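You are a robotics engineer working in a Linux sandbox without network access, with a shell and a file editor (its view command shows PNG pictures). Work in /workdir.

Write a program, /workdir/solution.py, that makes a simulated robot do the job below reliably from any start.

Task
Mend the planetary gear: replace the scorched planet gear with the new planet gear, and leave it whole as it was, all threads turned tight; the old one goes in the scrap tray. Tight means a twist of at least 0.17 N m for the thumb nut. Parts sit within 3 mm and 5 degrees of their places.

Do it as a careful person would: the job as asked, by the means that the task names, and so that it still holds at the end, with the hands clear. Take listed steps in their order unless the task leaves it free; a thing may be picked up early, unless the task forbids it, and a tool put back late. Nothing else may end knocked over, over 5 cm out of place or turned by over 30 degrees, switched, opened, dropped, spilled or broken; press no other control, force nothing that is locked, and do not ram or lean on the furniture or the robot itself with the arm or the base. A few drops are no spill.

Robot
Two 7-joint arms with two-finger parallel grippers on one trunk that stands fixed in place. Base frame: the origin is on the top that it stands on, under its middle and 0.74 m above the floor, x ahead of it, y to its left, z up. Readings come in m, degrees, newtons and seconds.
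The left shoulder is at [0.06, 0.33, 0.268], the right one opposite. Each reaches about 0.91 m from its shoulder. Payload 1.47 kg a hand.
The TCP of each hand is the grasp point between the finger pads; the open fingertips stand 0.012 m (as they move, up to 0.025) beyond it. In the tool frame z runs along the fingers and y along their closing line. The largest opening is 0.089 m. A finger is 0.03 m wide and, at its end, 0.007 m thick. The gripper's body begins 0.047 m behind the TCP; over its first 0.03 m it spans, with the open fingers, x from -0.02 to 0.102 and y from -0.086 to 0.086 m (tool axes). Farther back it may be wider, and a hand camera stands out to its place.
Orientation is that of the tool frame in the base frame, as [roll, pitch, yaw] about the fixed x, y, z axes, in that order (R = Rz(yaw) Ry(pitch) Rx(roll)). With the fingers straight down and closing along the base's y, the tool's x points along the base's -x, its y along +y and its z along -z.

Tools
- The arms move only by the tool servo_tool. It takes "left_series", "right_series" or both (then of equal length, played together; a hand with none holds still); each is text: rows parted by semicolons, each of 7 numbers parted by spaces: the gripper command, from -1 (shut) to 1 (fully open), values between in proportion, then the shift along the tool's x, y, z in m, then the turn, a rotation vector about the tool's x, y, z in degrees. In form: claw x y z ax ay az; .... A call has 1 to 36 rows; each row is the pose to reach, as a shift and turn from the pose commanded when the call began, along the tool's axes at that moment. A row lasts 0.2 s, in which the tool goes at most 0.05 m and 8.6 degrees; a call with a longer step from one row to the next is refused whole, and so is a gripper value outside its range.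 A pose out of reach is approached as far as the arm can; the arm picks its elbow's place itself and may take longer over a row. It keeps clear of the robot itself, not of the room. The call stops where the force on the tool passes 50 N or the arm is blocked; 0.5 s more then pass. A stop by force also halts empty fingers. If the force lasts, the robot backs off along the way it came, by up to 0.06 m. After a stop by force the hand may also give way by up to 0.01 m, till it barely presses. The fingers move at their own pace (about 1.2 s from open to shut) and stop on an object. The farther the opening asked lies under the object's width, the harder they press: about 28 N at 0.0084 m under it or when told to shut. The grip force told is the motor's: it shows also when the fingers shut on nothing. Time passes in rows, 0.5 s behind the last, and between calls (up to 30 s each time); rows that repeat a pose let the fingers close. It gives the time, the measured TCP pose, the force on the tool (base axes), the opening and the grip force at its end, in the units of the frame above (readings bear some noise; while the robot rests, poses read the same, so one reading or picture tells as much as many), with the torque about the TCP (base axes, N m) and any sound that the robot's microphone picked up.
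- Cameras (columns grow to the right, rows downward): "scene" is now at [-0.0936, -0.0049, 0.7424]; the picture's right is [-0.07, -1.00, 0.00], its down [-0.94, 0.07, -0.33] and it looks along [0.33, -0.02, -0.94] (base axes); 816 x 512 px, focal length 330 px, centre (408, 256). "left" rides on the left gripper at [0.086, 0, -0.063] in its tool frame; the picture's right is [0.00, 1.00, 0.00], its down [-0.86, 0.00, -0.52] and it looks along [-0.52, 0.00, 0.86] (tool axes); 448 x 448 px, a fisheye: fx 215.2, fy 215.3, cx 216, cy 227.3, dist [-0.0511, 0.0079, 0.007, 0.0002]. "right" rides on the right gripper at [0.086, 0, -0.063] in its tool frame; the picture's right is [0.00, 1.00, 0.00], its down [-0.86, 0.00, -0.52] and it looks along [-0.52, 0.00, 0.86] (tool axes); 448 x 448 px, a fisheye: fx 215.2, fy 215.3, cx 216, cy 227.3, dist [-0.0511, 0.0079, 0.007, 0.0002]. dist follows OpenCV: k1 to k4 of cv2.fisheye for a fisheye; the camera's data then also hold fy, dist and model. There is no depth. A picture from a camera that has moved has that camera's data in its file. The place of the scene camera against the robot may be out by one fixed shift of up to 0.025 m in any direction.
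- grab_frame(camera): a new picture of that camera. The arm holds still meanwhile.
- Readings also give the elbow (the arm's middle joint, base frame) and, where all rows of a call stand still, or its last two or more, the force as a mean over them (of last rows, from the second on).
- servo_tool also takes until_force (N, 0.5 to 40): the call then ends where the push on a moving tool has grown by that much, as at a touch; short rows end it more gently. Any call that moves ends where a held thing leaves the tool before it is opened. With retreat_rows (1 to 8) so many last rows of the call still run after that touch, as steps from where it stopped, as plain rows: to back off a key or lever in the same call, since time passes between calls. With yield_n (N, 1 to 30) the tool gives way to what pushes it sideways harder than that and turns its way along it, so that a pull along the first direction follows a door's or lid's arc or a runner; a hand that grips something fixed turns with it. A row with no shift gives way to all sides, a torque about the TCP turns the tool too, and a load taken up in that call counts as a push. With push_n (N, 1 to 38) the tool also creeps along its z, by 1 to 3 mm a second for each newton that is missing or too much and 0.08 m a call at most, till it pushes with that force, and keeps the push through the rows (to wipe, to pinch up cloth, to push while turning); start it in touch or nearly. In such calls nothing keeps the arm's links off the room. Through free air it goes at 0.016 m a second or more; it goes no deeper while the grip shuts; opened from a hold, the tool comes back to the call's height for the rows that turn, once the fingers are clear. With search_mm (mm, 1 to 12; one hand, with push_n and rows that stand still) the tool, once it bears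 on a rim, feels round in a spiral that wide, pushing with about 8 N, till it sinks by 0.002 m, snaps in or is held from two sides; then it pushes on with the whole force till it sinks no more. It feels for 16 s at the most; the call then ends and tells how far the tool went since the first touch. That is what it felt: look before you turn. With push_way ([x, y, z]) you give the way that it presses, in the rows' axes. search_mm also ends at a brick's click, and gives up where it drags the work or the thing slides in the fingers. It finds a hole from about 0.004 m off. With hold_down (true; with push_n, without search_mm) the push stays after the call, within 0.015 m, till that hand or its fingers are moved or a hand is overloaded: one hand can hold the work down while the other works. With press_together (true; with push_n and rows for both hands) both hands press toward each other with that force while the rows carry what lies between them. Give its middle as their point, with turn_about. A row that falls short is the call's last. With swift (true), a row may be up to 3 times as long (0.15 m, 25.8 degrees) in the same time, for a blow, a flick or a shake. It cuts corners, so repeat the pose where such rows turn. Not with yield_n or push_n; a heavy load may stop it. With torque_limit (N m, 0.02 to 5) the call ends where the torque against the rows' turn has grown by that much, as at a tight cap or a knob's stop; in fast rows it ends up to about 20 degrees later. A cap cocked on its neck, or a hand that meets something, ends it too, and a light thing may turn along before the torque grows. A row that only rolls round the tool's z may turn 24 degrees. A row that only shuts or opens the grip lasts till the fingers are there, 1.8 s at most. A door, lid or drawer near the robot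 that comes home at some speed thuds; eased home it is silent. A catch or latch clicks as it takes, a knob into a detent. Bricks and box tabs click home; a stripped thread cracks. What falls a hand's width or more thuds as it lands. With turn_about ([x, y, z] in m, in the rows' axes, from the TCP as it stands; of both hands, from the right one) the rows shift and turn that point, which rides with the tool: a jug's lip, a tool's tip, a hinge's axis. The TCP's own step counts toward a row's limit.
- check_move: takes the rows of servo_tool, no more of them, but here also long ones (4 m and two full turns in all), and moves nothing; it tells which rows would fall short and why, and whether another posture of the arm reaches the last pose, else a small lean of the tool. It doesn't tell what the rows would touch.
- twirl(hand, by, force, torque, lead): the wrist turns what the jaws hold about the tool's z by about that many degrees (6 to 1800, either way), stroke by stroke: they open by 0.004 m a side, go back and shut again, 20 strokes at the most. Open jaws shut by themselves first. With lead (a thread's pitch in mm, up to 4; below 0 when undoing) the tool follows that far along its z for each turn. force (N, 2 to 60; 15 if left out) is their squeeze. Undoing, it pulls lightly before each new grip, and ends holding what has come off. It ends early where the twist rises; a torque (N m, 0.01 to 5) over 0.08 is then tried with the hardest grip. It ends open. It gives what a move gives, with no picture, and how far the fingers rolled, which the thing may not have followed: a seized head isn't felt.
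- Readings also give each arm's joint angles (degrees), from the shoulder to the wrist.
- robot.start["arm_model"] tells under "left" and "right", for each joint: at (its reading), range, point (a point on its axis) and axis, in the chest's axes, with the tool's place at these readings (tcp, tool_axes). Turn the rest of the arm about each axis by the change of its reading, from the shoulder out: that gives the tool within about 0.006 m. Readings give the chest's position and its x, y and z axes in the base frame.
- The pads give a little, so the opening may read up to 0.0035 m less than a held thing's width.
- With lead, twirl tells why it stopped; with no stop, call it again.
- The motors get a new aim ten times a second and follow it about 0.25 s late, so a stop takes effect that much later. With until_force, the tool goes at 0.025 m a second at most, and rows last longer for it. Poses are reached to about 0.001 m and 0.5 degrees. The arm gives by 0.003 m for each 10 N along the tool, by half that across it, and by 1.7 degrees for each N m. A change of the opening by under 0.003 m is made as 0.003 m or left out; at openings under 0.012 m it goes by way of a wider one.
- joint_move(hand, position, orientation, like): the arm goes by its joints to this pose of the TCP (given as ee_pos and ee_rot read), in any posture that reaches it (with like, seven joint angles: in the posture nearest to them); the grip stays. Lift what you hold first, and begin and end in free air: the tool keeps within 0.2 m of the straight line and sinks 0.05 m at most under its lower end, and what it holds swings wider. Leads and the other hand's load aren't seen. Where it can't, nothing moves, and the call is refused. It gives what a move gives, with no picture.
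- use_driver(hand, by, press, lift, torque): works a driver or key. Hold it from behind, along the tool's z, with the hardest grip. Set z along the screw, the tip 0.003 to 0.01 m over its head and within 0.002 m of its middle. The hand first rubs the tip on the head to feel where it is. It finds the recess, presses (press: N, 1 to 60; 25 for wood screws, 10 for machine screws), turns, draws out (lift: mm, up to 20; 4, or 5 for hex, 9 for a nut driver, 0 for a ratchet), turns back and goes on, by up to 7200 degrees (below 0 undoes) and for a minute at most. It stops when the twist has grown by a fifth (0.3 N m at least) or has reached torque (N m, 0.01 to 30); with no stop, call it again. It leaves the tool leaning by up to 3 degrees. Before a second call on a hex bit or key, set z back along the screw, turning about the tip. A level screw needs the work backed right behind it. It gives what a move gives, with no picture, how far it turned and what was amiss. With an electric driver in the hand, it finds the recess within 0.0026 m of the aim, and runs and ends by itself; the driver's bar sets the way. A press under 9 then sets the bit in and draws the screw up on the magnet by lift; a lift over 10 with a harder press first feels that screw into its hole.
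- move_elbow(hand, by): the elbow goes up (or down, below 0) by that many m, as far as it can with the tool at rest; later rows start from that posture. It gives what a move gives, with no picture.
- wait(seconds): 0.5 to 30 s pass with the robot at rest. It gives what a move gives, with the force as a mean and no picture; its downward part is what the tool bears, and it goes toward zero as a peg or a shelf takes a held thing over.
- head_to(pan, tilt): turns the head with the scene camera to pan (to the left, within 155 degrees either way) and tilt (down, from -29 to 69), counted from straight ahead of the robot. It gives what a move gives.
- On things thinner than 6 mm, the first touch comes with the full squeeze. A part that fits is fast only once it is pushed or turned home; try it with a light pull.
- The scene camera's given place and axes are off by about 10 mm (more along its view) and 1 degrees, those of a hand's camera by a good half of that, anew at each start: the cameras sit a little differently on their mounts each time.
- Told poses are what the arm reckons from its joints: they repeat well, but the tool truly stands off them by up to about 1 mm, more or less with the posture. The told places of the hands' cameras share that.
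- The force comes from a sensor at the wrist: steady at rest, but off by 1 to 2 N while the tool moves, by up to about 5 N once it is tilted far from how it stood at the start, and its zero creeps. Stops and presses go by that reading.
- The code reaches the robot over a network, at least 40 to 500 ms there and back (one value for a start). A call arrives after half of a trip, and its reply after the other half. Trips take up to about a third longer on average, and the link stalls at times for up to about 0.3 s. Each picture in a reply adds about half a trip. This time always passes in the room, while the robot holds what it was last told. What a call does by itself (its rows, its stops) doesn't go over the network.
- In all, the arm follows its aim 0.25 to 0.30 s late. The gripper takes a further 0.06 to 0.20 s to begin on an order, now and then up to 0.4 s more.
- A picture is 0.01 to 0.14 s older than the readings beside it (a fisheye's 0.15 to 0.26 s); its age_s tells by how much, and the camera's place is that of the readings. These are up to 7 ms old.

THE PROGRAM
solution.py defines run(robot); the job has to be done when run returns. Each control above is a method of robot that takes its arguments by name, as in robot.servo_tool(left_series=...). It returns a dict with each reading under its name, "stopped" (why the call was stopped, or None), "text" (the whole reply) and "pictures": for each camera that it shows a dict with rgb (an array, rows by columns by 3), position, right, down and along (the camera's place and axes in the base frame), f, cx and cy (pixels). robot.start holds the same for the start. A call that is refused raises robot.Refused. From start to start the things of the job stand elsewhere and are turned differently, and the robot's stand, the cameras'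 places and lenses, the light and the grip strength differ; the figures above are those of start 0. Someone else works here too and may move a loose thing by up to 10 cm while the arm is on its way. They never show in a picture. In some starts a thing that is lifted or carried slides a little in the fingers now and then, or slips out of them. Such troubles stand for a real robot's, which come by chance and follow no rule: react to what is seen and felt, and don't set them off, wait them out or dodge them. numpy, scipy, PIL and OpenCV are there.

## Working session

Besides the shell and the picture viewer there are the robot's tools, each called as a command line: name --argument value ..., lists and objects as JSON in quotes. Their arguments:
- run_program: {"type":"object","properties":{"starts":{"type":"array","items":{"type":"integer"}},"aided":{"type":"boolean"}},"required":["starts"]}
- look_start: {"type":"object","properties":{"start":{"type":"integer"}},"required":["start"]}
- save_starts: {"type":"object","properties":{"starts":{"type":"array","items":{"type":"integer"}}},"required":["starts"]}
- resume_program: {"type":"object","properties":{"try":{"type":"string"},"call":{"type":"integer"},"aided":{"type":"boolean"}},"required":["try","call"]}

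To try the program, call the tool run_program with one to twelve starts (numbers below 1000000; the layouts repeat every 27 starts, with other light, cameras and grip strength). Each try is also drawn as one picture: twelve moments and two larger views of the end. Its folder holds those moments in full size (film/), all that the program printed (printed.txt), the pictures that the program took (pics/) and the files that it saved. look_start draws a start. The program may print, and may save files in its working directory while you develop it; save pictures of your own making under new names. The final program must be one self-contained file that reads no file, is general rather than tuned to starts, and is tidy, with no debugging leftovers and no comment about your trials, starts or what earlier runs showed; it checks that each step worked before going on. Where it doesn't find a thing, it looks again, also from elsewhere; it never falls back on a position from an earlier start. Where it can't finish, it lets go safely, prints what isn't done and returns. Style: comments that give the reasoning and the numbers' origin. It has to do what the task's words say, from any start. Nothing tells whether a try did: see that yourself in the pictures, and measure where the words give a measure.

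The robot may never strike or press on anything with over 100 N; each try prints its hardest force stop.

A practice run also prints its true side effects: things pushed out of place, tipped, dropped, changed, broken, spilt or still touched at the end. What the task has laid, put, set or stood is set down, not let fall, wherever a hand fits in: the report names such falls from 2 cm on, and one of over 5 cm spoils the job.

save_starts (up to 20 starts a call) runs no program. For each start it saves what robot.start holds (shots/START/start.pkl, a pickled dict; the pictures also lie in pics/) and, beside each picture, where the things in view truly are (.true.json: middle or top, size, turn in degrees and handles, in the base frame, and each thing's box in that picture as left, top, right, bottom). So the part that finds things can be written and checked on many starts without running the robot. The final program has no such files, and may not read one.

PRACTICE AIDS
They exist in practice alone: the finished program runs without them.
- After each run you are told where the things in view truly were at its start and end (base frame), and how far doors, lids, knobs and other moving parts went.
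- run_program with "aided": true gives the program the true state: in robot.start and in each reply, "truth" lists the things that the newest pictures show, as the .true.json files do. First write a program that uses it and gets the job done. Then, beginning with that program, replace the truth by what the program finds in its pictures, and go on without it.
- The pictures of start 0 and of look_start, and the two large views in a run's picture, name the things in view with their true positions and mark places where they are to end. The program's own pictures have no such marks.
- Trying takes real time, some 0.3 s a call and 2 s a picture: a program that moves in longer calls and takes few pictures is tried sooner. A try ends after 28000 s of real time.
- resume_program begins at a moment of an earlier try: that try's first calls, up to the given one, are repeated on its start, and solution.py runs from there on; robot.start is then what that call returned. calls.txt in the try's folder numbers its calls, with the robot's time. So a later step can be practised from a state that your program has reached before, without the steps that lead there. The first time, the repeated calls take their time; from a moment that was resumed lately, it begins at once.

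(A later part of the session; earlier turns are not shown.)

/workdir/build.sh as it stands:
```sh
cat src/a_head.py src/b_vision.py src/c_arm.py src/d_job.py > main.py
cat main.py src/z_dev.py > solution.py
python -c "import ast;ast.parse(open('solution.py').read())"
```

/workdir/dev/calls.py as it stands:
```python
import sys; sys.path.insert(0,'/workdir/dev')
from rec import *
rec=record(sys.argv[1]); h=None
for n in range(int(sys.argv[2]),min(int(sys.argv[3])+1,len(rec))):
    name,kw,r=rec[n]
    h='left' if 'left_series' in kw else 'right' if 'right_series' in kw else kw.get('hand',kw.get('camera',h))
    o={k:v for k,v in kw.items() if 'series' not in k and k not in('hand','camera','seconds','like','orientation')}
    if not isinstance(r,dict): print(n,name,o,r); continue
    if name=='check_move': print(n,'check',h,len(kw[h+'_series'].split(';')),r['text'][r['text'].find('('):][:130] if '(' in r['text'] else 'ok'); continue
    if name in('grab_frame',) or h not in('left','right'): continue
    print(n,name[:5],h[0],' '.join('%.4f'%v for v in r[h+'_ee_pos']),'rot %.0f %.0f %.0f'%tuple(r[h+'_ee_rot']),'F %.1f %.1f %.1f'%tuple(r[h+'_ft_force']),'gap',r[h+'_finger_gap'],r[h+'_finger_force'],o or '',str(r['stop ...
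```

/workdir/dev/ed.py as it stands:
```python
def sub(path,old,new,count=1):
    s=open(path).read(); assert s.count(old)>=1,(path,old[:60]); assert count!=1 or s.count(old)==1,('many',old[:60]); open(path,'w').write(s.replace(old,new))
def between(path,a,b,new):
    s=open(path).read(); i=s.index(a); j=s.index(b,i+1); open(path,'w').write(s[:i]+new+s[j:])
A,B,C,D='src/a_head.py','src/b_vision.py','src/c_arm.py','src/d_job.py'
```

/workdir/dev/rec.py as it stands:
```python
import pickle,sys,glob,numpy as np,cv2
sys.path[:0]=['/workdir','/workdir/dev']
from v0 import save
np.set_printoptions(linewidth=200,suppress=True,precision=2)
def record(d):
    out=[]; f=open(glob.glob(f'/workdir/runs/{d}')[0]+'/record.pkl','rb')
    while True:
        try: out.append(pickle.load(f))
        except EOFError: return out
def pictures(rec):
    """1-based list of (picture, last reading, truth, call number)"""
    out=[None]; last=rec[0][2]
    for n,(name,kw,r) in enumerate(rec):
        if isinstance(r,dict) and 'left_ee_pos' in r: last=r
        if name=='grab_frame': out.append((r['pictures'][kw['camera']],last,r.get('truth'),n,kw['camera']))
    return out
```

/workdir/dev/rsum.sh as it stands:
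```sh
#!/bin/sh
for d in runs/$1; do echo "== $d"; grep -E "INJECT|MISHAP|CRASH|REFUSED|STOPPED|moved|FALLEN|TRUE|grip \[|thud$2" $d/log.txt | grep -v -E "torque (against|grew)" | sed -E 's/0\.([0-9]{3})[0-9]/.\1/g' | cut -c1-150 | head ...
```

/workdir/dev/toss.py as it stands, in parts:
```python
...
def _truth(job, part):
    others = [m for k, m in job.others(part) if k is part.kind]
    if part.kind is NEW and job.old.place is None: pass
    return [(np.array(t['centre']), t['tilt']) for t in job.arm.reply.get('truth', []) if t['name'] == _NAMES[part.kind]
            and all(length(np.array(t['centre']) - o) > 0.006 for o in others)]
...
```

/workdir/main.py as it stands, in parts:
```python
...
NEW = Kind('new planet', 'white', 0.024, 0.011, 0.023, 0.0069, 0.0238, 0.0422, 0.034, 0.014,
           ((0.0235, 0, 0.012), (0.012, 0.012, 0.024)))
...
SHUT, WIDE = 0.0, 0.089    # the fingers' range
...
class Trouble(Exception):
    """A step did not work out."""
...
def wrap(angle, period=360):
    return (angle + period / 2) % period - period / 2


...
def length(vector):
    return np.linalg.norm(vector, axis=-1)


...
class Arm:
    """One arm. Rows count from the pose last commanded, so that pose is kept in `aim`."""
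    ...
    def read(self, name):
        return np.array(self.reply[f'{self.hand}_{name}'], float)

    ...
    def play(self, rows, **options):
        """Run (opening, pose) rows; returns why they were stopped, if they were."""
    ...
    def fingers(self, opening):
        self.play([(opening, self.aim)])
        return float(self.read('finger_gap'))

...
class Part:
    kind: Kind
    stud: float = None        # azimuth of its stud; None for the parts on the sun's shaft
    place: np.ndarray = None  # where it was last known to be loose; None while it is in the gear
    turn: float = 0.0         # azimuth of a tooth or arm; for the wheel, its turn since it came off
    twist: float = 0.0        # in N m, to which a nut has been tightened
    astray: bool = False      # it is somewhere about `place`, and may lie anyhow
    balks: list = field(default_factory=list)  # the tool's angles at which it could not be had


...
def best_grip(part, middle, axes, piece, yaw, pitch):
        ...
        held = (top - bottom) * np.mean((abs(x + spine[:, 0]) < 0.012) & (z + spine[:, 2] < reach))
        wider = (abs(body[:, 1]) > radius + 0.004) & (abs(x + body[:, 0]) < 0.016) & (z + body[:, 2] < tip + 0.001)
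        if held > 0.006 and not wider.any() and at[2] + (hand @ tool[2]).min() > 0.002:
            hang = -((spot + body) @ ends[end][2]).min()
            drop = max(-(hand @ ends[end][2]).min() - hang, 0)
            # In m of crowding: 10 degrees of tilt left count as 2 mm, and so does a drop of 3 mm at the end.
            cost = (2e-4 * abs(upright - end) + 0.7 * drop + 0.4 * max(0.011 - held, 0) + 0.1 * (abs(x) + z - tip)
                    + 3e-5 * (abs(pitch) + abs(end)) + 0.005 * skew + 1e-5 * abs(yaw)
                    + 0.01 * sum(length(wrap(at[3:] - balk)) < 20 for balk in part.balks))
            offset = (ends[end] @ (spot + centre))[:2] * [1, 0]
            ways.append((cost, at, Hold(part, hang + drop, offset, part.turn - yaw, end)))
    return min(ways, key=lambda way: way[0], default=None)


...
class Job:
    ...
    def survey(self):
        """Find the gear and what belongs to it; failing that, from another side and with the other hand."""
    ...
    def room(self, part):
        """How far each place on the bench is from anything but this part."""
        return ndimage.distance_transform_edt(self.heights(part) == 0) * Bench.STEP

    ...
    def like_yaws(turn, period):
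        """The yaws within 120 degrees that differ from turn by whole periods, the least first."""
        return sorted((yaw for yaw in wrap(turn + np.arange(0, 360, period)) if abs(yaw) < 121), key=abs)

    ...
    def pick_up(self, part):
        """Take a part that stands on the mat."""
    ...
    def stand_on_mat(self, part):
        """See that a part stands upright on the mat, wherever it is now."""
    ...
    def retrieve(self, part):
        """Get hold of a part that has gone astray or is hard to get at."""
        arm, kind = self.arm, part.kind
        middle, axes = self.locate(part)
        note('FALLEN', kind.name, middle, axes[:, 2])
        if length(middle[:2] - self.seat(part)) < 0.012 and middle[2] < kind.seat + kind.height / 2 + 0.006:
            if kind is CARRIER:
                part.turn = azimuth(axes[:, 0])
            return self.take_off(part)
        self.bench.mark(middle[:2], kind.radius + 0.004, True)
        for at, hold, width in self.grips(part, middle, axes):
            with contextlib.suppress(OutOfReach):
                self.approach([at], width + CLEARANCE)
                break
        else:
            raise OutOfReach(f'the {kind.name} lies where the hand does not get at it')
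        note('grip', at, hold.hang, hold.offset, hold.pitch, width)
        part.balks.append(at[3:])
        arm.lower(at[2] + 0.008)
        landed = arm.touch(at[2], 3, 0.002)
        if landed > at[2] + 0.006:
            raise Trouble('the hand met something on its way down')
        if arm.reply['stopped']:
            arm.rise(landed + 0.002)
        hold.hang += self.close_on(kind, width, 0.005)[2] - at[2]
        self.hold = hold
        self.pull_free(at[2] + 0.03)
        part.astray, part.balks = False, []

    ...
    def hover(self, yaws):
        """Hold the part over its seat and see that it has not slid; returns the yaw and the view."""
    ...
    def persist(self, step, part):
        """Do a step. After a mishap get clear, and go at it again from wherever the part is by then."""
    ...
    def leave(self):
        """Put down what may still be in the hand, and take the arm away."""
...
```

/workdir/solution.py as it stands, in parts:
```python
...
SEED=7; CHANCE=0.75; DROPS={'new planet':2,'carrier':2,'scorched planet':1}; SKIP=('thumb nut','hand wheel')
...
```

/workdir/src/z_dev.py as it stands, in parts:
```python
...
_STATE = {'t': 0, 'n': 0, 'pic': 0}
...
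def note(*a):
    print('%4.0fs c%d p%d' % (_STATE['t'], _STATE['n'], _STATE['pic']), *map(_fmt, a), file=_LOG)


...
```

run_program --starts '[13,1,8,20,24,3]' --aided true

```text
start 13: the program ran to its end; ended at 812 s after 435 calls; force stops 0; side effects: none; picture: runs/033_start13/film.png
truly, at the start (base frame, m): ring gear middle [0.155, 0.035, 0.022], turned 0.0 degrees; planet gear middle [0.2, 0.035, 0.026], turned 10.0 degrees; planet gear middle [0.133, 0.074, 0.026], turned 130.0 degrees; planet gear middle [0.089, 0.176, 0.012], turned -176.0 degrees; sun gear middle [0.155, 0.035, 0.045], turned 0.0 degrees; planet carrier middle [0.166, 0.035, 0.049], turned -90.0 degrees; thumb nut middle [0.2, 0.035, 0.056], turned -90.0 degrees; thumb nut middle [0.133, 0.074, 0.056], turned -90.0 degrees; thumb nut middle [0.132, -0.004, 0.056], turned -90.0 degrees; hand wheel middle [0.155, 0.035, 0.078], turned 0.0 degrees; scorched planet gear middle [0.132, -0.004, 0.026], turned -110.0 degrees; scrap top [0.116, -0.14, 0.004], turned 150.0 degrees; leaflet middle [0.463, 0.063, 0.133], turned -90.0 degrees; scrap tray middle [0.116, -0.14, 0.012], turned 150.0 degrees
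truly, at the end (base frame, m): ring gear middle [0.155, 0.035, 0.022], turned 0.0 degrees; planet gear middle [0.2, 0.035, 0.026], turned 10.0 degrees; planet gear middle [0.133, 0.074, 0.026], turned 129.0 degrees; planet gear middle [0.132, -0.004, 0.026], turned -170.0 degrees; sun gear middle [0.155, 0.035, 0.045], turned -1.0 degrees; planet carrier middle [0.166, 0.035, 0.049], turned -90.0 degrees; thumb nut middle [0.296, -0.036, 0.011], turned -28.0 degrees; thumb nut middle [0.296, 0.124, 0.011], turned -31.0 degrees; thumb nut middle [0.226, -0.106, 0.011], turned -29.0 degrees; hand wheel middle [0.307, 0.035, 0.014], turned -89.0 degrees; scorched planet gear middle [0.117, -0.138, 0.016], turned -169.0 degrees; scrap top [0.116, -0.14, 0.004], turned 150.0 degrees; leaflet middle [0.418, -0.935, 0.133], turned -90.0 degrees; vacuum gauge middle [0.21, -0.81, 0.018], turned -90.0 degrees; motor driver middle [0.255, 0.855, 0.011], turned -90.0 degrees; wheel middle [0.095, 0.86, 0.025], turned 0.0 degrees
The planetary gear is mended. Thumb nuts: 0.00 N m, 0.00 N m, 0.00 N m

start 1: the program ran to its end; ended at 980 s after 607 calls; force stops 0; side effects: none; picture: runs/033_start1/film.png
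truly, at the start (base frame, m): ring gear middle [0.145, 0.065, 0.022], turned -180.0 degrees; planet gear middle [0.1, 0.065, 0.026], turned -170.0 degrees; planet gear middle [0.168, 0.026, 0.026], turned -50.0 degrees; planet gear middle [0.2, 0.224, 0.012], turned -124.0 degrees; sun gear middle [0.145, 0.065, 0.045], turned -180.0 degrees; planet carrier middle [0.134, 0.065, 0.049], turned 90.0 degrees; thumb nut middle [0.1, 0.065, 0.056], turned 90.0 degrees; thumb nut middle [0.167, 0.026, 0.056], turned 90.0 degrees; thumb nut middle [0.168, 0.104, 0.056], turned 90.0 degrees; hand wheel middle [0.145, 0.065, 0.078], turned -180.0 degrees; scorched planet gear middle [0.167, 0.104, 0.026], turned 70.0 degrees; scrap top [0.22, 0.34, 0.004], turned 90.0 degrees; scrap tray middle [0.22, 0.34, 0.012], turned 90.0 degrees
truly, at the end (base frame, m): ring gear middle [0.145, 0.066, 0.022], turned -180.0 degrees; planet gear middle [0.1, 0.065, 0.026], turned -170.0 degrees; planet gear middle [0.168, 0.026, 0.026], turned -49.0 degrees; planet gear middle [0.167, 0.104, 0.026], turned 11.0 degrees; sun gear middle [0.145, 0.065, 0.045], turned 180.0 degrees; planet carrier middle [0.134, 0.065, 0.049], turned 90.0 degrees; thumb nut middle [0.196, -0.075, 0.011], turned 152.0 degrees; thumb nut middle [0.292, -0.011, 0.011], turned 162.0 degrees; thumb nut middle [0.286, 0.137, 0.011], turned 43.0 degrees; hand wheel middle [0.298, 0.065, 0.014], turned -180.0 degrees; scorched planet gear middle [0.22, 0.341, 0.016], turned 13.0 degrees; scrap top [0.22, 0.34, 0.004], turned 90.0 degrees; robot chassis middle [0.152, -0.895, 0.03], turned 90.0 degrees; gripper plate middle [0.185, 0.84, 0.024], turned 94.0 degrees; wheel middle [0.206, -0.76, 0.025], turned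 180.0 degrees; adapter disc middle [0.29, 0.9, 0.007], turned 110.0 degrees
The planetary gear is mended. Thumb nuts: 0.00 N m, 0.00 N m, 0.00 N m

start 8: the program ran to its end; ended at 1332 s after 1259 calls; force stops 0; side effects: none; picture: runs/033_start8/film.png
truly, at the start (base frame, m): ring gear middle [0.155, 0.035, 0.022], turned 0.0 degrees; planet gear middle [0.2, 0.035, 0.026], turned 10.0 degrees; planet gear middle [0.132, 0.074, 0.026], turned 130.0 degrees; planet gear middle [0.182, -0.222, 0.012], turned 122.0 degrees; sun gear middle [0.155, 0.035, 0.045], turned 0.0 degrees; planet carrier middle [0.166, 0.035, 0.049], turned -90.0 degrees; thumb nut middle [0.2, 0.035, 0.056], turned -90.0 degrees; thumb nut middle [0.133, 0.074, 0.056], turned -90.0 degrees; thumb nut middle [0.132, -0.004, 0.056], turned -90.0 degrees; hand wheel middle [0.155, 0.035, 0.078], turned 0.0 degrees; scorched planet gear middle [0.133, -0.004, 0.026], turned -110.0 degrees; scrap top [0.015, -0.151, 0.004], turned 177.0 degrees; leaflet middle [0.368, 0.099, 0.133], turned -88.0 degrees
truly, at the end (base frame, m): ring gear middle [0.155, 0.035, 0.022], turned 0.0 degrees; planet gear middle [0.2, 0.035, 0.026], turned 10.0 degrees; planet gear middle [0.133, 0.074, 0.026], turned 130.0 degrees; bronze bush middle [0.132, -0.004, 0.026], turned -88.0 degrees; planet gear middle [0.182, -0.222, 0.012], turned 122.0 degrees; sun gear middle [0.155, 0.035, 0.045], turned 0.0 degrees; planet carrier middle [0.323, -0.188, 0.01], turned -102.0 degrees; thumb nut middle [0.219, 0.175, 0.011], turned -118.0 degrees; thumb nut middle [0.103, -0.089, 0.011], turned -29.0 degrees; thumb nut middle [0.152, -0.106, 0.011], turned -30.0 degrees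; hand wheel middle [0.205, -0.112, 0.014], turned 24.0 degrees; scorched planet gear middle [0.071, -0.077, 0.024], turned -84.0 degrees; scrap top [0.014, -0.15, 0.004], turned 177.0 degrees; leaflet middle [0.419, -0.935, 0.133], turned -90.0 degrees; vacuum gauge middle [0.21, -0.81, 0.018], turned -90.0 degrees; wheel middle [0.094, 0.86, 0.025], turned 0.0 degrees
Giving up: the hand met something on its way down
Not done: scrap the scorched planet, fit the new planet, fit the carrier, fit the thumb nut, fit the thumb nut, fit the thumb nut, fit the hand wheel

start 20: the program ran to its end; ended at 809 s after 473 calls; force stops 0; side effects: none; picture: runs/033_start20/film.png
truly, at the start (base frame, m): ring gear middle [0.155, 0.035, 0.022], turned 0.0 degrees; planet gear middle [0.2, 0.035, 0.026], turned 10.0 degrees; planet gear middle [0.133, 0.074, 0.026], turned 130.0 degrees; planet gear middle [0.141, -0.095, 0.012], turned 67.0 degrees; sun gear middle [0.155, 0.035, 0.045], turned 0.0 degrees; planet carrier middle [0.166, 0.035, 0.049], turned -90.0 degrees; thumb nut middle [0.2, 0.035, 0.056], turned -90.0 degrees; thumb nut middle [0.133, 0.074, 0.056], turned -90.0 degrees; thumb nut middle [0.132, -0.004, 0.056], turned -90.0 degrees; hand wheel middle [0.155, 0.035, 0.078], turned 0.0 degrees; scorched planet gear middle [0.132, -0.004, 0.026], turned -110.0 degrees; scrap top [0.012, -0.157, 0.004], turned -68.0 degrees; leaflet middle [0.489, 0.1, 0.133], turned -96.0 degrees
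truly, at the end (base frame, m): ring gear middle [0.155, 0.034, 0.022], turned 0.0 degrees; planet gear middle [0.2, 0.035, 0.026], turned 10.0 degrees; planet gear middle [0.133, 0.074, 0.026], turned 130.0 degrees; planet gear middle [0.133, -0.003, 0.026], turned -91.0 degrees; sun gear middle [0.155, 0.035, 0.045], turned 0.0 degrees; planet carrier middle [0.15, 0.045, 0.049], turned 29.0 degrees; thumb nut middle [0.295, 0.103, 0.011], turned -32.0 degrees; thumb nut middle [0.271, 0.167, 0.011], turned -29.0 degrees; thumb nut middle [0.215, -0.105, 0.011], turned -31.0 degrees; hand wheel middle [0.308, 0.035, 0.014], turned 0.0 degrees; scorched planet gear middle [0.028, -0.133, 0.026], turned -147.0 degrees; scrap top [0.012, -0.157, 0.004], turned -68.0 degrees; leaflet middle [0.418, -0.935, 0.133], turned -90.0 degrees; vacuum gauge middle [0.21, -0.81, 0.018], turned -90.0 degrees; brass thumb nut middle [0.18, 0.865, 0.007], turned -90.0 degrees; wheel middle [0.095, 0.86, 0.025], turned 0.0 degrees
The planetary gear is mended. Thumb nuts: 0.00 N m, 0.00 N m, 0.00 N m

start 24: the program ran to its end; ended at 825 s after 492 calls; force stops 0; side effects: none; picture: runs/033_start24/film.png
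truly, at the start (base frame, m): ring gear middle [0.145, -0.035, 0.022], turned -180.0 degrees; planet gear middle [0.1, -0.035, 0.026], turned -170.0 degrees; planet gear middle [0.168, -0.074, 0.026], turned -50.0 degrees; planet gear middle [0.309, 0.117, 0.012], turned -142.0 degrees; sun gear middle [0.145, -0.035, 0.045], turned -180.0 degrees; planet carrier middle [0.134, -0.035, 0.049], turned 90.0 degrees; thumb nut middle [0.1, -0.035, 0.056], turned 90.0 degrees; thumb nut middle [0.167, -0.074, 0.056], turned 90.0 degrees; thumb nut middle [0.168, 0.004, 0.056], turned 90.0 degrees; hand wheel middle [0.145, -0.035, 0.078], turned -180.0 degrees; scorched planet gear middle [0.167, 0.004, 0.026], turned 70.0 degrees; scrap top [0.22, 0.24, 0.004], turned 90.0 degrees; scrap tray middle [0.22, 0.24, 0.012], turned 90.0 degrees
truly, at the end (base frame, m): ring gear middle [0.145, -0.035, 0.022], turned 180.0 degrees; planet gear middle [0.1, -0.035, 0.026], turned -170.0 degrees; planet gear middle [0.168, -0.074, 0.026], turned -50.0 degrees; planet gear middle [0.168, 0.004, 0.026], turned 10.0 degrees; sun gear middle [0.145, -0.035, 0.045], turned -180.0 degrees; planet carrier middle [0.134, -0.035, 0.049], turned 91.0 degrees; thumb nut middle [0.153, 0.106, 0.011], turned 152.0 degrees; thumb nut middle [0.285, -0.111, 0.011], turned 153.0 degrees; thumb nut middle [0.285, 0.037, 0.011], turned 61.0 degrees; hand wheel middle [0.297, -0.035, 0.014], turned -180.0 degrees; scorched planet gear middle [0.217, 0.241, 0.016], turned 56.0 degrees; scrap top [0.22, 0.24, 0.004], turned 90.0 degrees; wheel middle [0.206, -0.86, 0.025], turned 180.0 degrees; spacer middle [0.195, -0.79, 0.027], turned 90.0 degrees; wheel chock middle [0.205, -0.86,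 0.004], turned 90.0 degrees; gear motor middle [0.285, -0.857, 0.01], turned -90.0 degrees
The planetary gear is mended. Thumb nuts: 0.00 N m, 0.00 N m, 0.00 N m

start 3: the program ran to its end; ended at 776 s after 396 calls; force stops 0; side effects: none; picture: runs/033_start3/film.png
truly, at the start (base frame, m): ring gear middle [0.145, -0.035, 0.022], turned -180.0 degrees; planet gear middle [0.1, -0.035, 0.026], turned -170.0 degrees; planet gear middle [0.168, -0.074, 0.026], turned -50.0 degrees; planet gear middle [0.05, 0.123, 0.012], turned -21.0 degrees; sun gear middle [0.145, -0.035, 0.045], turned -180.0 degrees; planet carrier middle [0.134, -0.035, 0.049], turned 90.0 degrees; thumb nut middle [0.1, -0.035, 0.056], turned 90.0 degrees; thumb nut middle [0.167, -0.074, 0.056], turned 90.0 degrees; thumb nut middle [0.168, 0.004, 0.056], turned 90.0 degrees; hand wheel middle [0.145, -0.035, 0.078], turned -180.0 degrees; scorched planet gear middle [0.167, 0.004, 0.026], turned 70.0 degrees; scrap top [0.22, 0.24, 0.004], turned 90.0 degrees; scrap tray middle [0.22, 0.24, 0.012], turned 90.0 degrees
truly, at the end (base frame, m): ring gear middle [0.144, -0.034, 0.022], turned 179.0 degrees; planet gear middle [0.1, -0.035, 0.026], turned -175.0 degrees; planet gear middle [0.167, -0.074, 0.026], turned -53.0 degrees; planet gear middle [0.168, 0.004, 0.026], turned 130.0 degrees; sun gear middle [0.145, -0.035, 0.045], turned -177.0 degrees; planet carrier middle [0.134, -0.035, 0.049], turned 90.0 degrees; thumb nut middle [0.146, 0.105, 0.011], turned 152.0 degrees; thumb nut middle [0.29, -0.111, 0.011], turned 151.0 degrees; thumb nut middle [0.285, 0.038, 0.011], turned 58.0 degrees; hand wheel middle [0.297, -0.035, 0.014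], turned 180.0 degrees; scorched planet gear middle [0.217, 0.238, 0.016], turned 14.0 degrees; scrap top [0.22, 0.24, 0.004], turned 90.0 degrees; wheel middle [0.206, -0.86, 0.025], turned 180.0 degrees; spacer middle [0.195, -0.79, 0.027], turned 90.0 degrees; wheel chock middle [0.205, -0.86, 0.004], turned 90.0 degrees; gear motor middle [0.285, -0.857, 0.01], turned -90.0 degrees
The planetary gear is mended. Thumb nuts: 0.00 N m, 0.00 N m, 0.00 N m
```

```bash
cd /workdir; sh dev/rsum.sh '033_*' '' 48
```

```text
== runs/033_start1
 458s c215 p25 INJECT carrier 14 17 [.267 -.075 .069 7.5 -.016 -.014]
 462s c217 p25 MISHAP carrier Astray('the fingers are empty')
 479s c232 p28 TRUE (([.256 -.061 .016], 8))
 479s c232 p28 FALLEN carrier [.262 -.069 .014] [.083 -.090 1.0]
 490s c234 p28 grip [.262 -.069 .036 -22.5 .000 .000] .035 [.002 .000] 6.4122 .030
 578s c336 p37 INJECT new planet 7 10 [.174 .130 .101 46.6 .000 .011]
 583s c338 p37 MISHAP new planet Astray('the fingers are empty')
 619s c366 p43 TRUE (([.155 .165 .026], 44))
 619s c366 p43 FALLEN new planet [.154 .164 .026] [.141 0.7 0.7]
 623s c368 p43 grip [.153 .171 .034 90.0 -12.0 .000] .026 [.000 -.000] 29.4119 .047
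 644s c380 p44 MISHAP new planet Astray('the new planet is not seen to stand where it was put')
 662s c395 p47 TRUE (([.296 .221 .012], 0))
 662s c395 p47 FALLEN new planet [.295 .220 .012] [-.003 -.087 1.0]
 668s c397 p47 grip [.295 .220 .024 90.0 .000 .000] .024 [-.001 .000] -4.9937 .047
 714s c428 p52 INJECT new planet 16 20 [.189 .119 .101 36.2 .006 -.008]
 719s c430 p52 MISHAP new planet Astray('the fingers are empty')
 738s c445 p55 TRUE (([.194 .121 .042], 0))
 738s c445 p55 FALLEN new planet [.195 .121 .044] [.000 .000 1.0]
 744s c447 p55 grip [.195 .121 .070 22.5 .000 .000] .038 [.000 .000] .000 .024
 821s c505 p65 INJECT carrier 12 16 [.173 .032 .114 15.7 .008 -.008]
 826s c507 p65 MISHAP carrier Astray('the fingers are empty')
 864s c535 p71 TRUE (([.186 .023 .054], 42))
 864s c535 p71 FALLEN carrier [.194 .022 .046] [0.6 .268 0.7]
 873s c537 p71 grip [.204 .026 .065 22.5 -25.0 .000] .031 [.006 -.000] 19.4834 .030
 885s c543 p71 STOPPED servo_tool stopped in row 9 (right hand): the held thing left the tool; the commanded pose is now the measured one
 885s c543 p71 MISHAP carrier Astray('the fingers are empty')
 902s c558 p74 TRUE (([.229 -.041 .020], 11))
 902s c558 p74 FALLEN carrier [.240 -.042 .020] [-.015 -.173 1.0]
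 912s c560 p74 grip [.240 -.042 .042 33.8 .000 .000] .039 [-.002 .000] -6.2981 .030
== runs/033_start13
 453s c202 p25 INJECT carrier 11 19 [.243 -.087 .069 13.8 -.018 -.000]
 458s c204 p25 MISHAP carrier Astray('the fingers are empty')
 477s c219 p28 TRUE (([.254 -.072 .022], 18))
 477s c219 p28 FALLEN carrier [.243 -.073 .026] [.232 .165 1.0]
 486s c221 p28 grip [.247 -.070 .048 33.8 -12.0 .000] .032 [.001 -.000] 4.5409 .030
 496s c226 p28 INJECT carrier 2 7 [.265 -.083 .081 22.4 -6.5 -.064]
 500s c228 p28 MISHAP carrier Astray('the fingers are empty')
 519s c243 p31 TRUE (([.269 -.076 .021], 16))
 519s c243 p31 FALLEN carrier [.258 -.076 .024] [.242 .060 1.0]
 528s c245 p31 grip [.262 -.075 .046 11.2 -12.0 .000] .033 [.000 -.000] 2.4223 .030
 606s c297 p40 INJECT new planet 1 14 [.092 .162 .079 4.5 .030 .030]
 609s c299 p40 MISHAP new planet Astray('the fingers are empty')
 628s c314 p43 TRUE (([.093 .157 .012], 0))
 628s c314 p43 FALLEN new planet [.092 .156 .012] [-.003 -.087 1.0]
 633s c320 p43 grip [.092 .155 .040 78.8 .000 .000] .040 [-.001 .000] -4.9405 .024
 643s c325 p43 INJECT new planet 8 13 [.202 .171 .077 26.3 -3.3 -.016]
 648s c327 p43 MISHAP new planet Astray('the fingers are empty')
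 666s c342 p46 TRUE (([.200 .172 .012], 0))
 666s c342 p46 FALLEN new planet [.200 .172 .012] [.087 .000 1.0]
 674s c344 p46 grip [.201 .172 .040 .000 .000 .000] .040 [.002 .000] 5.0000 .024
== runs/033_start20
 439s c210 p25 INJECT carrier 2 16 [.173 .018 .114 -.115 .078 .000]
 442s c212 p25 MISHAP carrier Astray('the fingers are empty')
 459s c227 p28 TRUE (([.200 .009 .043], 24))
 459s c227 p28 FALLEN carrier [.188 .011 .044] [-.108 -.406 0.9]
 470s c230 p28 grip [.188 -.000 .069 -90.0 -25.0 .000] .041 [-.000 .000] -.890 .030
 510s c257 p31 INJECT scorched planet 11 14 [.027 -.135 .078 8.5 .000 -.004]
 514s c259 p31 MISHAP scorched planet Astray('the fingers are empty')
 537s c279 p35 INJECT new planet 6 9 [.133 -.027 .101 44.9 .003 -.000]
 541s c281 p35 MISHAP new planet Astray('the fingers are empty')
 559s c296 p38 TRUE (([.131 -.038 .042], 0))
 559s c296 p38 FALLEN new planet [.131 -.037 .037] [.172 .172 -1.0]
 563s c298 p38 grip [.130 -.038 .054 67.5 .000 .000] .029 [.016 -.000] 6.000 .047
 579s c310 p38 INJECT new planet 31 46 [.141 -.136 .078 -117.3 37.9 .049]
 584s c312 p38 MISHAP new planet Astray('the fingers are empty')
 631s c350 p44 TRUE (([.122 -.206 .012], 0))
 631s c350 p44 FALLEN new planet [.120 -.205 .012] [.087 .003 1.0]
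 638s c353 p44 grip [.120 -.205 .024 11.2 .000 .000] .024 [.001 -.000] 4.9405 .047
 709s c407 p54 INJECT carrier 4 15 [.257 -.065 .068 -23.9 -.059 .044]
 713s c409 p54 MISHAP carrier Astray('the fingers are empty')
 729s c424 p57 TRUE (([.265 -.056 .010], 0))
 729s c424 p57 FALLEN carrier [.258 -.065 .010] [.000 .000 1.0]
 741s c426 p57 grip [.258 -.065 .032 -45.0 .000 .000] .032 [.000 .000] .000 .030
== runs/033_start24
 423s c203 p25 INJECT carrier 10 16 [.244 -.148 .069 -18.7 .011 .008]
 428s c205 p25 MISHAP carrier Astray('the fingers are empty')
 443s c220 p28 TRUE (([.238 -.156 .016], 12))
 443s c220 p28 FALLEN carrier [.246 -.148 .016] [-.015 -.173 1.0]
 451s c222 p28 grip [.245 -.153 .038 78.8 12.0 .000] .033 [.000 .000] 2.0582 .030
 489s c248 p31 INJECT scorched planet 5 17 [.188 .087 .082 38.9 .086 -.078]
 493s c250 p31 MISHAP scorched planet Astray('the fingers are empty')
 511s c267 p35 TRUE (([.188 .099 .012], 0))
 511s c267 p35 FALLEN scorched planet [.188 .098 .010] [.000 .000 1.0]
 518s c269 p35 grip [.188 .098 .036 .000 .000 .000] .038 [.000 .000] .000 .024
 624s c355 p51 INJECT carrier 2 15 [.247 -.175 .070 6.3 -.070 -.041]
 627s c357 p51 MISHAP carrier Astray('the fingers are empty')
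 644s c372 p54 TRUE (([.243 -.174 .010], 0))
 644s c372 p54 FALLEN carrier [.250 -.181 .010] [.000 .000 1.0]
 652s c374 p54 grip [.250 -.181 .032 .000 .000 .000] .032 [.000 .000] .000 .030
 662s c378 p54 MISHAP carrier Astray('the fingers are empty')
 678s c393 p57 TRUE (([.243 -.175 .010], 0))
 678s c393 p57 FALLEN carrier [.250 -.182 .011] [.000 .000 1.0]
 689s c395 p57 grip [.250 -.182 .033 -22.5 .000 .000] .032 [.000 .000] .000 .030
 730s c426 p62 STOPPED servo_tool stopped in row 1 (right hand): the held thing left the tool; the commanded pose is now the measured one
 730s c426 p62 MISHAP carrier Astray('the fingers are empty')
 747s c441 p65 TRUE (([.256 .126 .010], 0))
 747s c441 p65 FALLEN carrier [.266 .121 .014] [.000 .000 1.0]
 756s c443 p65 grip [.266 .121 .036 .000 .000 .000] .032 [.000 .000] .000 .030
== runs/033_start3
 552s c257 p34 INJECT new planet 4 13 [.088 .083 .077 20.0 -.027 .027]
 557s c259 p34 MISHAP new planet Astray('the fingers are empty')
 578s c274 p37 TRUE (([.085 .090 .012], 0))
 578s c274 p37 FALLEN new planet [.084 .090 .012] [.000 .000 1.0]
 586s c276 p37 grip [.084 .090 .038 -11.2 .000 .000] .038 [.000 .000] .000 .024
 596s c281 p37 INJECT new planet 4 25 [.121 .046 .074 -24.4 .075 -.075]
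 600s c283 p37 MISHAP new planet Astray('the fingers are empty')
 639s c310 p43 TRUE (([.120 .065 .025], 40))
 639s c310 p43 FALLEN new planet [.119 .065 .024] [-.147 0.6 0.8]
 650s c319 p43 grip [.117 .078 .049 -78.8 25.0 .000] .040 [-.004 .000] -12.2230 .024
== runs/033_start8
 407s c188 p23 MISHAP thumb nut OutOfReach('the arm fell short of its aim')
 486s c258 p37 INJECT carrier 14 23 [.264 -.125 .103 -.030 -.022 .000]
 490s c260 p37 MISHAP carrier Astray('the fingers are empty')
 528s c288 p43 TRUE (([.255 -.129 .010], 0))
 528s c288 p43 FALLEN carrier [.246 -.121 .012] [.000 .000 1.0]
 537s c290 p43 grip [.250 -.122 .035 -11.2 12.0 .000] .033 [-.003 .000] 12.0000 .030
 548s c295 p43 INJECT carrier 4 9 [.286 -.159 .069 -5.7 12.0 .023]
 552s c297 p43 MISHAP carrier Astray('the fingers are empty')
 589s c325 p49 TRUE (([.281 -.158 .010], 0))
 589s c325 p49 FALLEN carrier [.269 -.152 .010] [.000 .000 1.0]
 598s c327 p49 grip [.269 -.152 .032 -11.2 .000 .000] .032 [.000 .000] .000 .030
 638s c377 p52 INJECT scorched planet 7 15 [.073 -.075 .078 63.0 .057 -.030]
 646s c379 p52 MISHAP scorched planet Astray('the fingers are empty')
 665s c396 p56 TRUE (([.071 -.077 .024], 34))
 665s c396 p56 FALLEN scorched planet [.070 -.076 .024] [-0.5 -.073 0.9]
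 673s c407 p56 grip [.076 -.075 .035 191.2 38.0 .000] .024 [.009 -.000] 6.000 .047
 677s c408 p56 MISHAP scorched planet Trouble('the hand met something on its way down')
 701s c426 p60 TRUE (([.071 -.077 .024], 34))
 701s c426 p60 FALLEN scorched planet [.070 -.076 .024] [-0.5 -.042 0.9]
 709s c441 p60 grip [.069 -.076 .038 180.0 12.0 .000] .026 [.006 .000] 42.2462 .047
 714s c443 p60 MISHAP scorched planet Trouble('the hand met something on its way down')
 738s c462 p64 TRUE (([.071 -.077 .024], 34))
 738s c462 p64 FALLEN scorched planet [.069 -.076 .022] [-0.6 -.115 0.8]
 745s c474 p64 grip [.065 -.075 .032 .000 .000 .000] .026 [-.002 -.000] -35.4646 .047
 750s c475 p64 MISHAP scorched planet Trouble('the hand met something on its way down')
 768s c492 p68 TRUE (([.071 -.077 .024], 34))
 768s c492 p68 FALLEN scorched planet [.069 -.076 .024] [-.431 -.078 0.9]
 778s c520 p68 grip [.068 -.075 .037 180.0 12.0 .000] .026 [.004 .000] 37.6504 .047
 783s c522 p68 MISHAP scorched planet Trouble('the hand met something on its way down')
 809s c544 p72 TRUE (([.071 -.077 .024], 34))
 809s c544 p72 FALLEN scorched planet [.070 -.076 .024] [-.480 -.141 0.9]
 818s c566 p72 grip [.076 -.074 .035 191.2 38.0 .000] .024 [.009 .000] 6.000 .047
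 822s c567 p72 MISHAP scorched planet Trouble('the hand met something on its way down')
 846s c585 p76 TRUE (([.071 -.077 .024], 34))
 846s c585 p76 FALLEN scorched planet [.070 -.076 .024] [-0.5 -.117 0.9]
 855s c611 p76 grip [.076 -.075 .035 191.2 38.0 .000] .024 [.009 .000] 6.000 .047
 860s c612 p76 MISHAP scorched planet Trouble('the hand met something on its way down')
 884s c630 p80 TRUE (([.071 -.077 .024], 34))
 884s c630 p80 FALLEN scorched planet [.070 -.077 .024] [-0.5 -.067 0.9]
 892s c647 p80 grip [.065 -.076 .036 .000 .000 .000] .027 [-.002 -.000] -3.121 .047
 897s c649 p80 MISHAP scorched planet Trouble('the hand met something on its way down')
 916s c666 p84 TRUE (([.071 -.077 .024], 34))
 916s c666 p84 FALLEN scorched planet [.070 -.076 .024] [-0.5 -.117 0.9]
 926s c698 p84 grip [.076 -.075 .035 191.2 38.0 .000] .024 [.009 .000] 6.000 .047
 930s c699 p84 MISHAP scorched planet Trouble('the hand met something on its way down')
 954s c717 p88 TRUE (([.071 -.077 .024], 34))
 954s c717 p88 FALLEN scorched planet [.070 -.076 .024] [-0.5 -.042 0.9]
 962s c736 p88 grip [.069 -.076 .038 180.0 12.0 .000] .026 [.006 .000] 42.2462 .047
```

```bash
cd /workdir && cat /tmp/sheet.py; python /tmp/sheet.py 033_start8 /tmp/s.png 54 55 56; python dev/calls.py 033_start8 396 475 | grep -v "wait" | cut -c1-170 | grep -v "check.*ok" | awk '/servo/ && /until/ || /check/' | head -40
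```

```text
import sys; sys.path.insert(0,'/workdir/dev')
from rec import *
rec=record(sys.argv[1]); P=pictures(rec); ims=[]
for i in map(int,sys.argv[3:]):
    im=np.ascontiguousarray(np.array(P[i][0]['rgb'])[20:340,64:384]); im=cv2.resize(im,None,fx=1.25,fy=1.25,interpolation=cv2.INTER_CUBIC)
    cv2.putText(im,'p%d'%i,(4,16),0,.6,(255,255,0),2); ims.append(im)
while len(ims)%4: ims.append(np.zeros_like(ims[0]))
cv2.imwrite(sys.argv[2],np.vstack([np.hstack(ims[k:k+4]) for k in range(0,len(ims),4)])[...,::-1])
397 check right 14 (row 14: the arm would meet the robot's body; short by 0.032 m and 0.0 degrees; no clear posture reaches the last pose from here; 
398 check right 12 (row 11: the arm would meet the robot's body; short by 0.007 m and 0.0 degrees; no clear posture reaches the last pose from here; 
399 check right 13 (row 13: the arm would meet the robot's body; short by 0.008 m and 0.0 degrees; no clear posture reaches the last pose from here; 
400 check right 11 (row 11: the arm would meet the robot's body; short by 0.018 m and 0.0 degrees; no clear posture reaches the last pose from here; 
401 check right 15 (row 5: the arm would meet the robot's body; short by 0.001 m and 3.0 degrees; no clear posture reaches the last pose from here; i
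402 check right 16 (row 6: the arm would meet the robot's body; short by 0.002 m and 10.0 degrees; no clear posture reaches the last pose from here; 
403 check right 17 (row 6: the arm would meet the robot's body; short by 0.001 m and 9.0 degrees; no clear posture reaches the last pose from here; i
404 check right 12 (row 10: the arm would meet the robot's body; short by 0.03 m and 0.0 degrees; no clear posture reaches the last pose from here)
405 check right 12 (row 9: the arm would meet the robot's body; short by 0.001 m and 6.0 degrees; no clear posture reaches the last pose from here)
408 servo r 0.0767 -0.0759 0.0475 rot -180 -38 -169 F 0.2 -0.5 0.9 gap 0.0581 0.8 {'until_force': 5} in row 17 (right hand): the force on the tool changed by as mu
427 check right 13 (row 13: the arm would meet the robot's body; short by 0.017 m and 0.0 degrees; no clear posture reaches the last pose from here; 
428 check right 11 (row 11: the arm would meet the robot's body; short by 0.017 m and 0.0 degrees; no clear posture reaches the last pose from here; 
429 check right 15 (row 6: the arm would meet the robot's body; short by 0.0 m and 3.0 degrees; no clear posture reaches the last pose from here; it 
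430 check right 16 (row 6: the arm would meet the robot's body; short by 0.001 m and 4.0 degrees; no clear posture reaches the last pose from here; i
431 check right 13 (row 13: the arm would meet the robot's body; short by 0.008 m and 0.0 degrees; no clear posture reaches the last pose from here; 
432 check right 12 (row 12: the arm would meet the robot's body; short by 0.034 m and 0.0 degrees; no clear posture reaches the last pose from here; 
433 check right 15 (row 6: the arm would meet the robot's body; short by 0.001 m and 5.0 degrees; no clear posture reaches the last pose from here; i
434 check right 17 (row 7: the arm would meet the robot's body; short by 0.001 m and 10.0 degrees; no clear posture reaches the last pose from here; 
435 check right 14 (row 9: the arm would meet the robot's body; short by 0.001 m and 7.0 degrees; no clear posture reaches the last pose from here)
436 check right 12 (row 9: the arm would meet the robot's body; short by 0.002 m and 9.0 degrees; no clear posture reaches the last pose from here)
437 check right 17 (row 17: the arm would meet the robot's body; short by 0.021 m and 0.0 degrees; no clear posture reaches the last pose from here; 
438 check right 19 (row 19: the arm would meet the robot's body; short by 0.02 m and 0.0 degrees; no clear posture reaches the last pose from here; i
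439 check right 19 (row 19: the arm would meet the robot's body; short by 0.024 m and 0.0 degrees; no clear posture reaches the last pose from here; 
442 servo r 0.0697 -0.0761 0.0473 rot -180 -12 180 F -0.4 -0.6 2.4 gap 0.0583 0.9 {'until_force': 5} 
443 servo r 0.0698 -0.0760 0.0473 rot -180 -12 180 F 0.1 -1.0 1.1 gap 0.0583 0.7 {'until_force': 3} in row 2 (right hand): the force on the tool changed by as muc
449 check right 34 (row 4: the arm would meet the robot's body; short by 0.0 m and 5.0 degrees; another posture of the arm reaches the last pose)
463 check right 11 (row 11: the arm would meet the robot's body; short by 0.02 m and 0.0 degrees; no clear posture reaches the last pose from here; i
464 check right 16 (row 6: the arm would meet the robot's body; short by 0.001 m and 4.0 degrees; no clear posture reaches the last pose from here; i
465 check right 12 (row 11: the arm would meet the robot's body; short by 0.006 m and 0.0 degrees; no clear posture reaches the last pose from here; 
466 check right 17 (row 7: the arm would meet the robot's body; short by 0.001 m and 10.0 degrees; no clear posture reaches the last pose from here; 
467 check right 15 (row 9: the arm would meet the robot's body; short by 0.002 m and 8.0 degrees; no clear posture reaches the last pose from here)
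468 check right 12 (row 10: the arm would meet the robot's body; short by 0.027 m and 2.0 degrees; no clear posture reaches the last pose from here)
469 check right 13 (row 9: the arm would meet the robot's body; short by 0.002 m and 9.0 degrees; no clear posture reaches the last pose from here)
470 check right 19 (row 19: the arm would meet the robot's body; short by 0.022 m and 0.0 degrees; no clear posture reaches the last pose from here; 
471 check right 19 (row 19: the arm would meet the robot's body; short by 0.027 m and 0.0 degrees; no clear posture reaches the last pose from here; 
472 check right 17 (row 17: the arm would meet the robot's body; short by 0.022 m and 0.0 degrees; no clear posture reaches the last pose from here; 
475 servo r 0.0657 -0.0755 0.0455 rot 180 0 0 F 0.3 0.2 1.2 gap 0.0581 0.4 {'until_force': 5} in row 17 (right hand): the force on the tool changed by as mu
```

View /tmp/s.png

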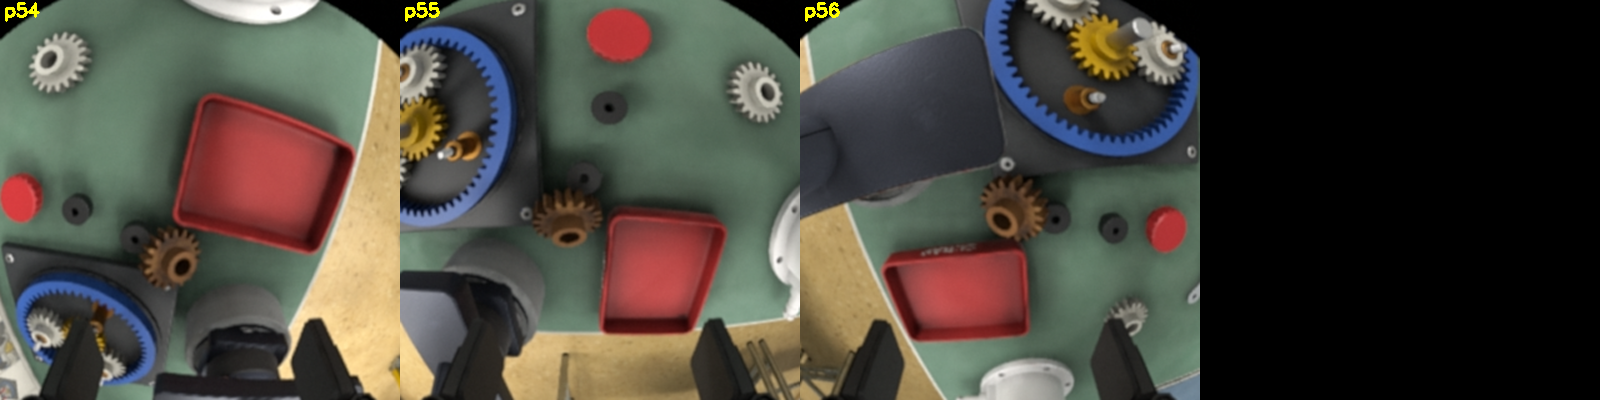

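```bash
cd /workdir && cat > /tmp/e7.py <<'EOF'
import sys; sys.path.insert(0,'dev')
from ed import *
sub(D,'''# the tool's angles at which it could not be had''','''# the tool's angles and the width of each grip that failed''')
sub(D,'''                    + 0.01 * sum(length(wrap(at[3:] - balk)) < 20 for balk in part.balks))
''','''                    + sum(0.01 if length(wrap(at[3:] - angles)) < 20 else 0.003
                          for angles, width in part.balks if width == 2 * radius))
''')
sub(D,'part.balks.append(at[3:])','part.balks.append((at[3:], width))')
EOF
python /tmp/e7.py
cat > dev/stress.py <<'EOF'


# dev only: drop the planet and the carrier again and again on their way to the gear
_follow, _spots = Arm.follow, Job.free_spots
_J = {'armed': False, 'scatter': False}
def _new_follow(self, path, opening=None):
    job, rng = _J.get('job'), _J.get('rng')
    if _J['armed'] == 'now' and job.hold is not None and len(path) > 4:
        _J['armed'] = False
        k = int(rng.integers(1, len(path)))
        first, path = max(k - 8, 0), path + [path[-1]] * 3
        _follow(self, path[:first], opening)
        wide = float(self.read('finger_gap')) + 0.006
        note('INJECT', job.hold.part.kind.name, k, len(path) - 3, path[k])
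        self.play([(SHUT, at) for at in path[first:k]] + [(wide, at) for at in path[k:k + 3]] + [(wide, path[k + 2])])
        self.fingers(SHUT)
        return _follow(self, path[k + 2:], opening)
    return _follow(self, path, opening)
Arm.follow = _new_follow
def _new_spots(self, part):
    if _J['scatter'] and part.kind is NEW:
        xy = self.bench.xy
        ok = ((self.room(part) > 0.04) & (length(xy - self.arm.centre) < 0.23) & (length(xy) > 0.125) & (xy[..., 0] > 0.04)
              & np.all([length(xy - arm.base) > 0.2 for arm in self.arms], 0))
        for _ in range(6):
            if ok.any():
                yield xy[ok][_J['rng'].integers(ok.sum())]
    yield from _spots(self, part)
Job.free_spots = _new_spots


def run(robot):
    job = _J['job'] = Job(robot)
    _J['rng'] = np.random.default_rng(SEED + int(abs(robot.start['pictures']['scene']['position'][0]) * 1e7) % 100000)
    job.survey()
    for part in (job.wheel, *job.nuts, job.carrier):
        job.persist(job.stand_on_mat, part)
    job.persist(job.scrap, job.old)

    def carry(part):
        job.stand_on_mat(part)
        if _J['armed']:
            job.pick_up(part)
            _J['armed'] = 'now'
            try:
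                job.hover(job.like_yaws(part.stud, 180) if part.kind is NEW else job.like_yaws(job.nuts[0].stud - job.hold.turn, 120))
            finally:
                _J['armed'] = bool(_J['armed'])
            raise Trouble('not dropped')

    try:
        for part, count in ((job.new, N1), (job.carrier, N2)):
            for _ in range(count):
                _J['armed'] = _J['scatter'] = True
                t0 = _STATE['t']
                job.persist(carry, part)
                note('RIGHTED', _STATE['t'] - t0, _truth(job, part))
            _J['scatter'] = False
            job.persist(job.fit, part)
    except Exception as e:
        note('FAILED', repr(e), traceback.format_exc()[-150:])
        print('FAILED', e)
    job.leave()
EOF
cat > dev/stress.sh <<'EOF'
#!/bin/sh
sh build.sh; (cat main.py; echo; echo "import pickle"; echo "$1"; sed '/^def run(robot)/,$d' dev/toss.py; cat dev/stress.py src/z_dev.py) > solution.py; python -c "import ast;ast.parse(open('solution.py').read())"
EOF
cat > dev/ssum.py <<'EOF'
import sys,glob,re
for d in sorted(glob.glob('/workdir/runs/'+sys.argv[1])):
    print('==',d.split('/')[-1]); ev=[]
    for l in open(d+'/log.txt'):
        m=re.match(r'\s*\d+s c(\d+) p(\d+) (.*)',l)
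        if not m: continue
        t=m.group(3); t=re.sub(r'0\.(\d{3})\d',r'.\1',t)
        if t.startswith('INJECT'): ev.append([f'c{m.group(1)} p{m.group(2)} '+t.split()[1]]); continue
        if not ev: ev.append(['pre'])
        if t.startswith('TRUE'): ev[-1].append('T'+re.sub(r'[()\[\],]','',t[4:]))
        elif t.startswith('FALLEN'):
            import math; z=float(t.rstrip(']').split()[-1]); ev[-1].append('~%d'%math.degrees(math.acos(max(-1,min(1,z)))))
        elif t.startswith('MISHAP'): ev[-1].append('!'+re.sub(r'.*\(.the (new planet |carrier )?','',t)[:16])
        elif t.startswith('RIGHTED'): ev[-1].append('OK %ds'%float(t.split()[1])); 
        elif t.startswith(('FAILED','CRASH','moved')): ev[-1].append(t[:90])
    for e in ev:
        s=' | '.join(x for k,x in enumerate(e) if not(k==1 and x.startswith('!fingers')))
        if s!='pre': print(s[:int(sys.argv[2]) if len(sys.argv)>2 else 400])
EOF
sh dev/stress.sh "SEED=3; N1=5; N2=4"
```

```text
(no output)
```

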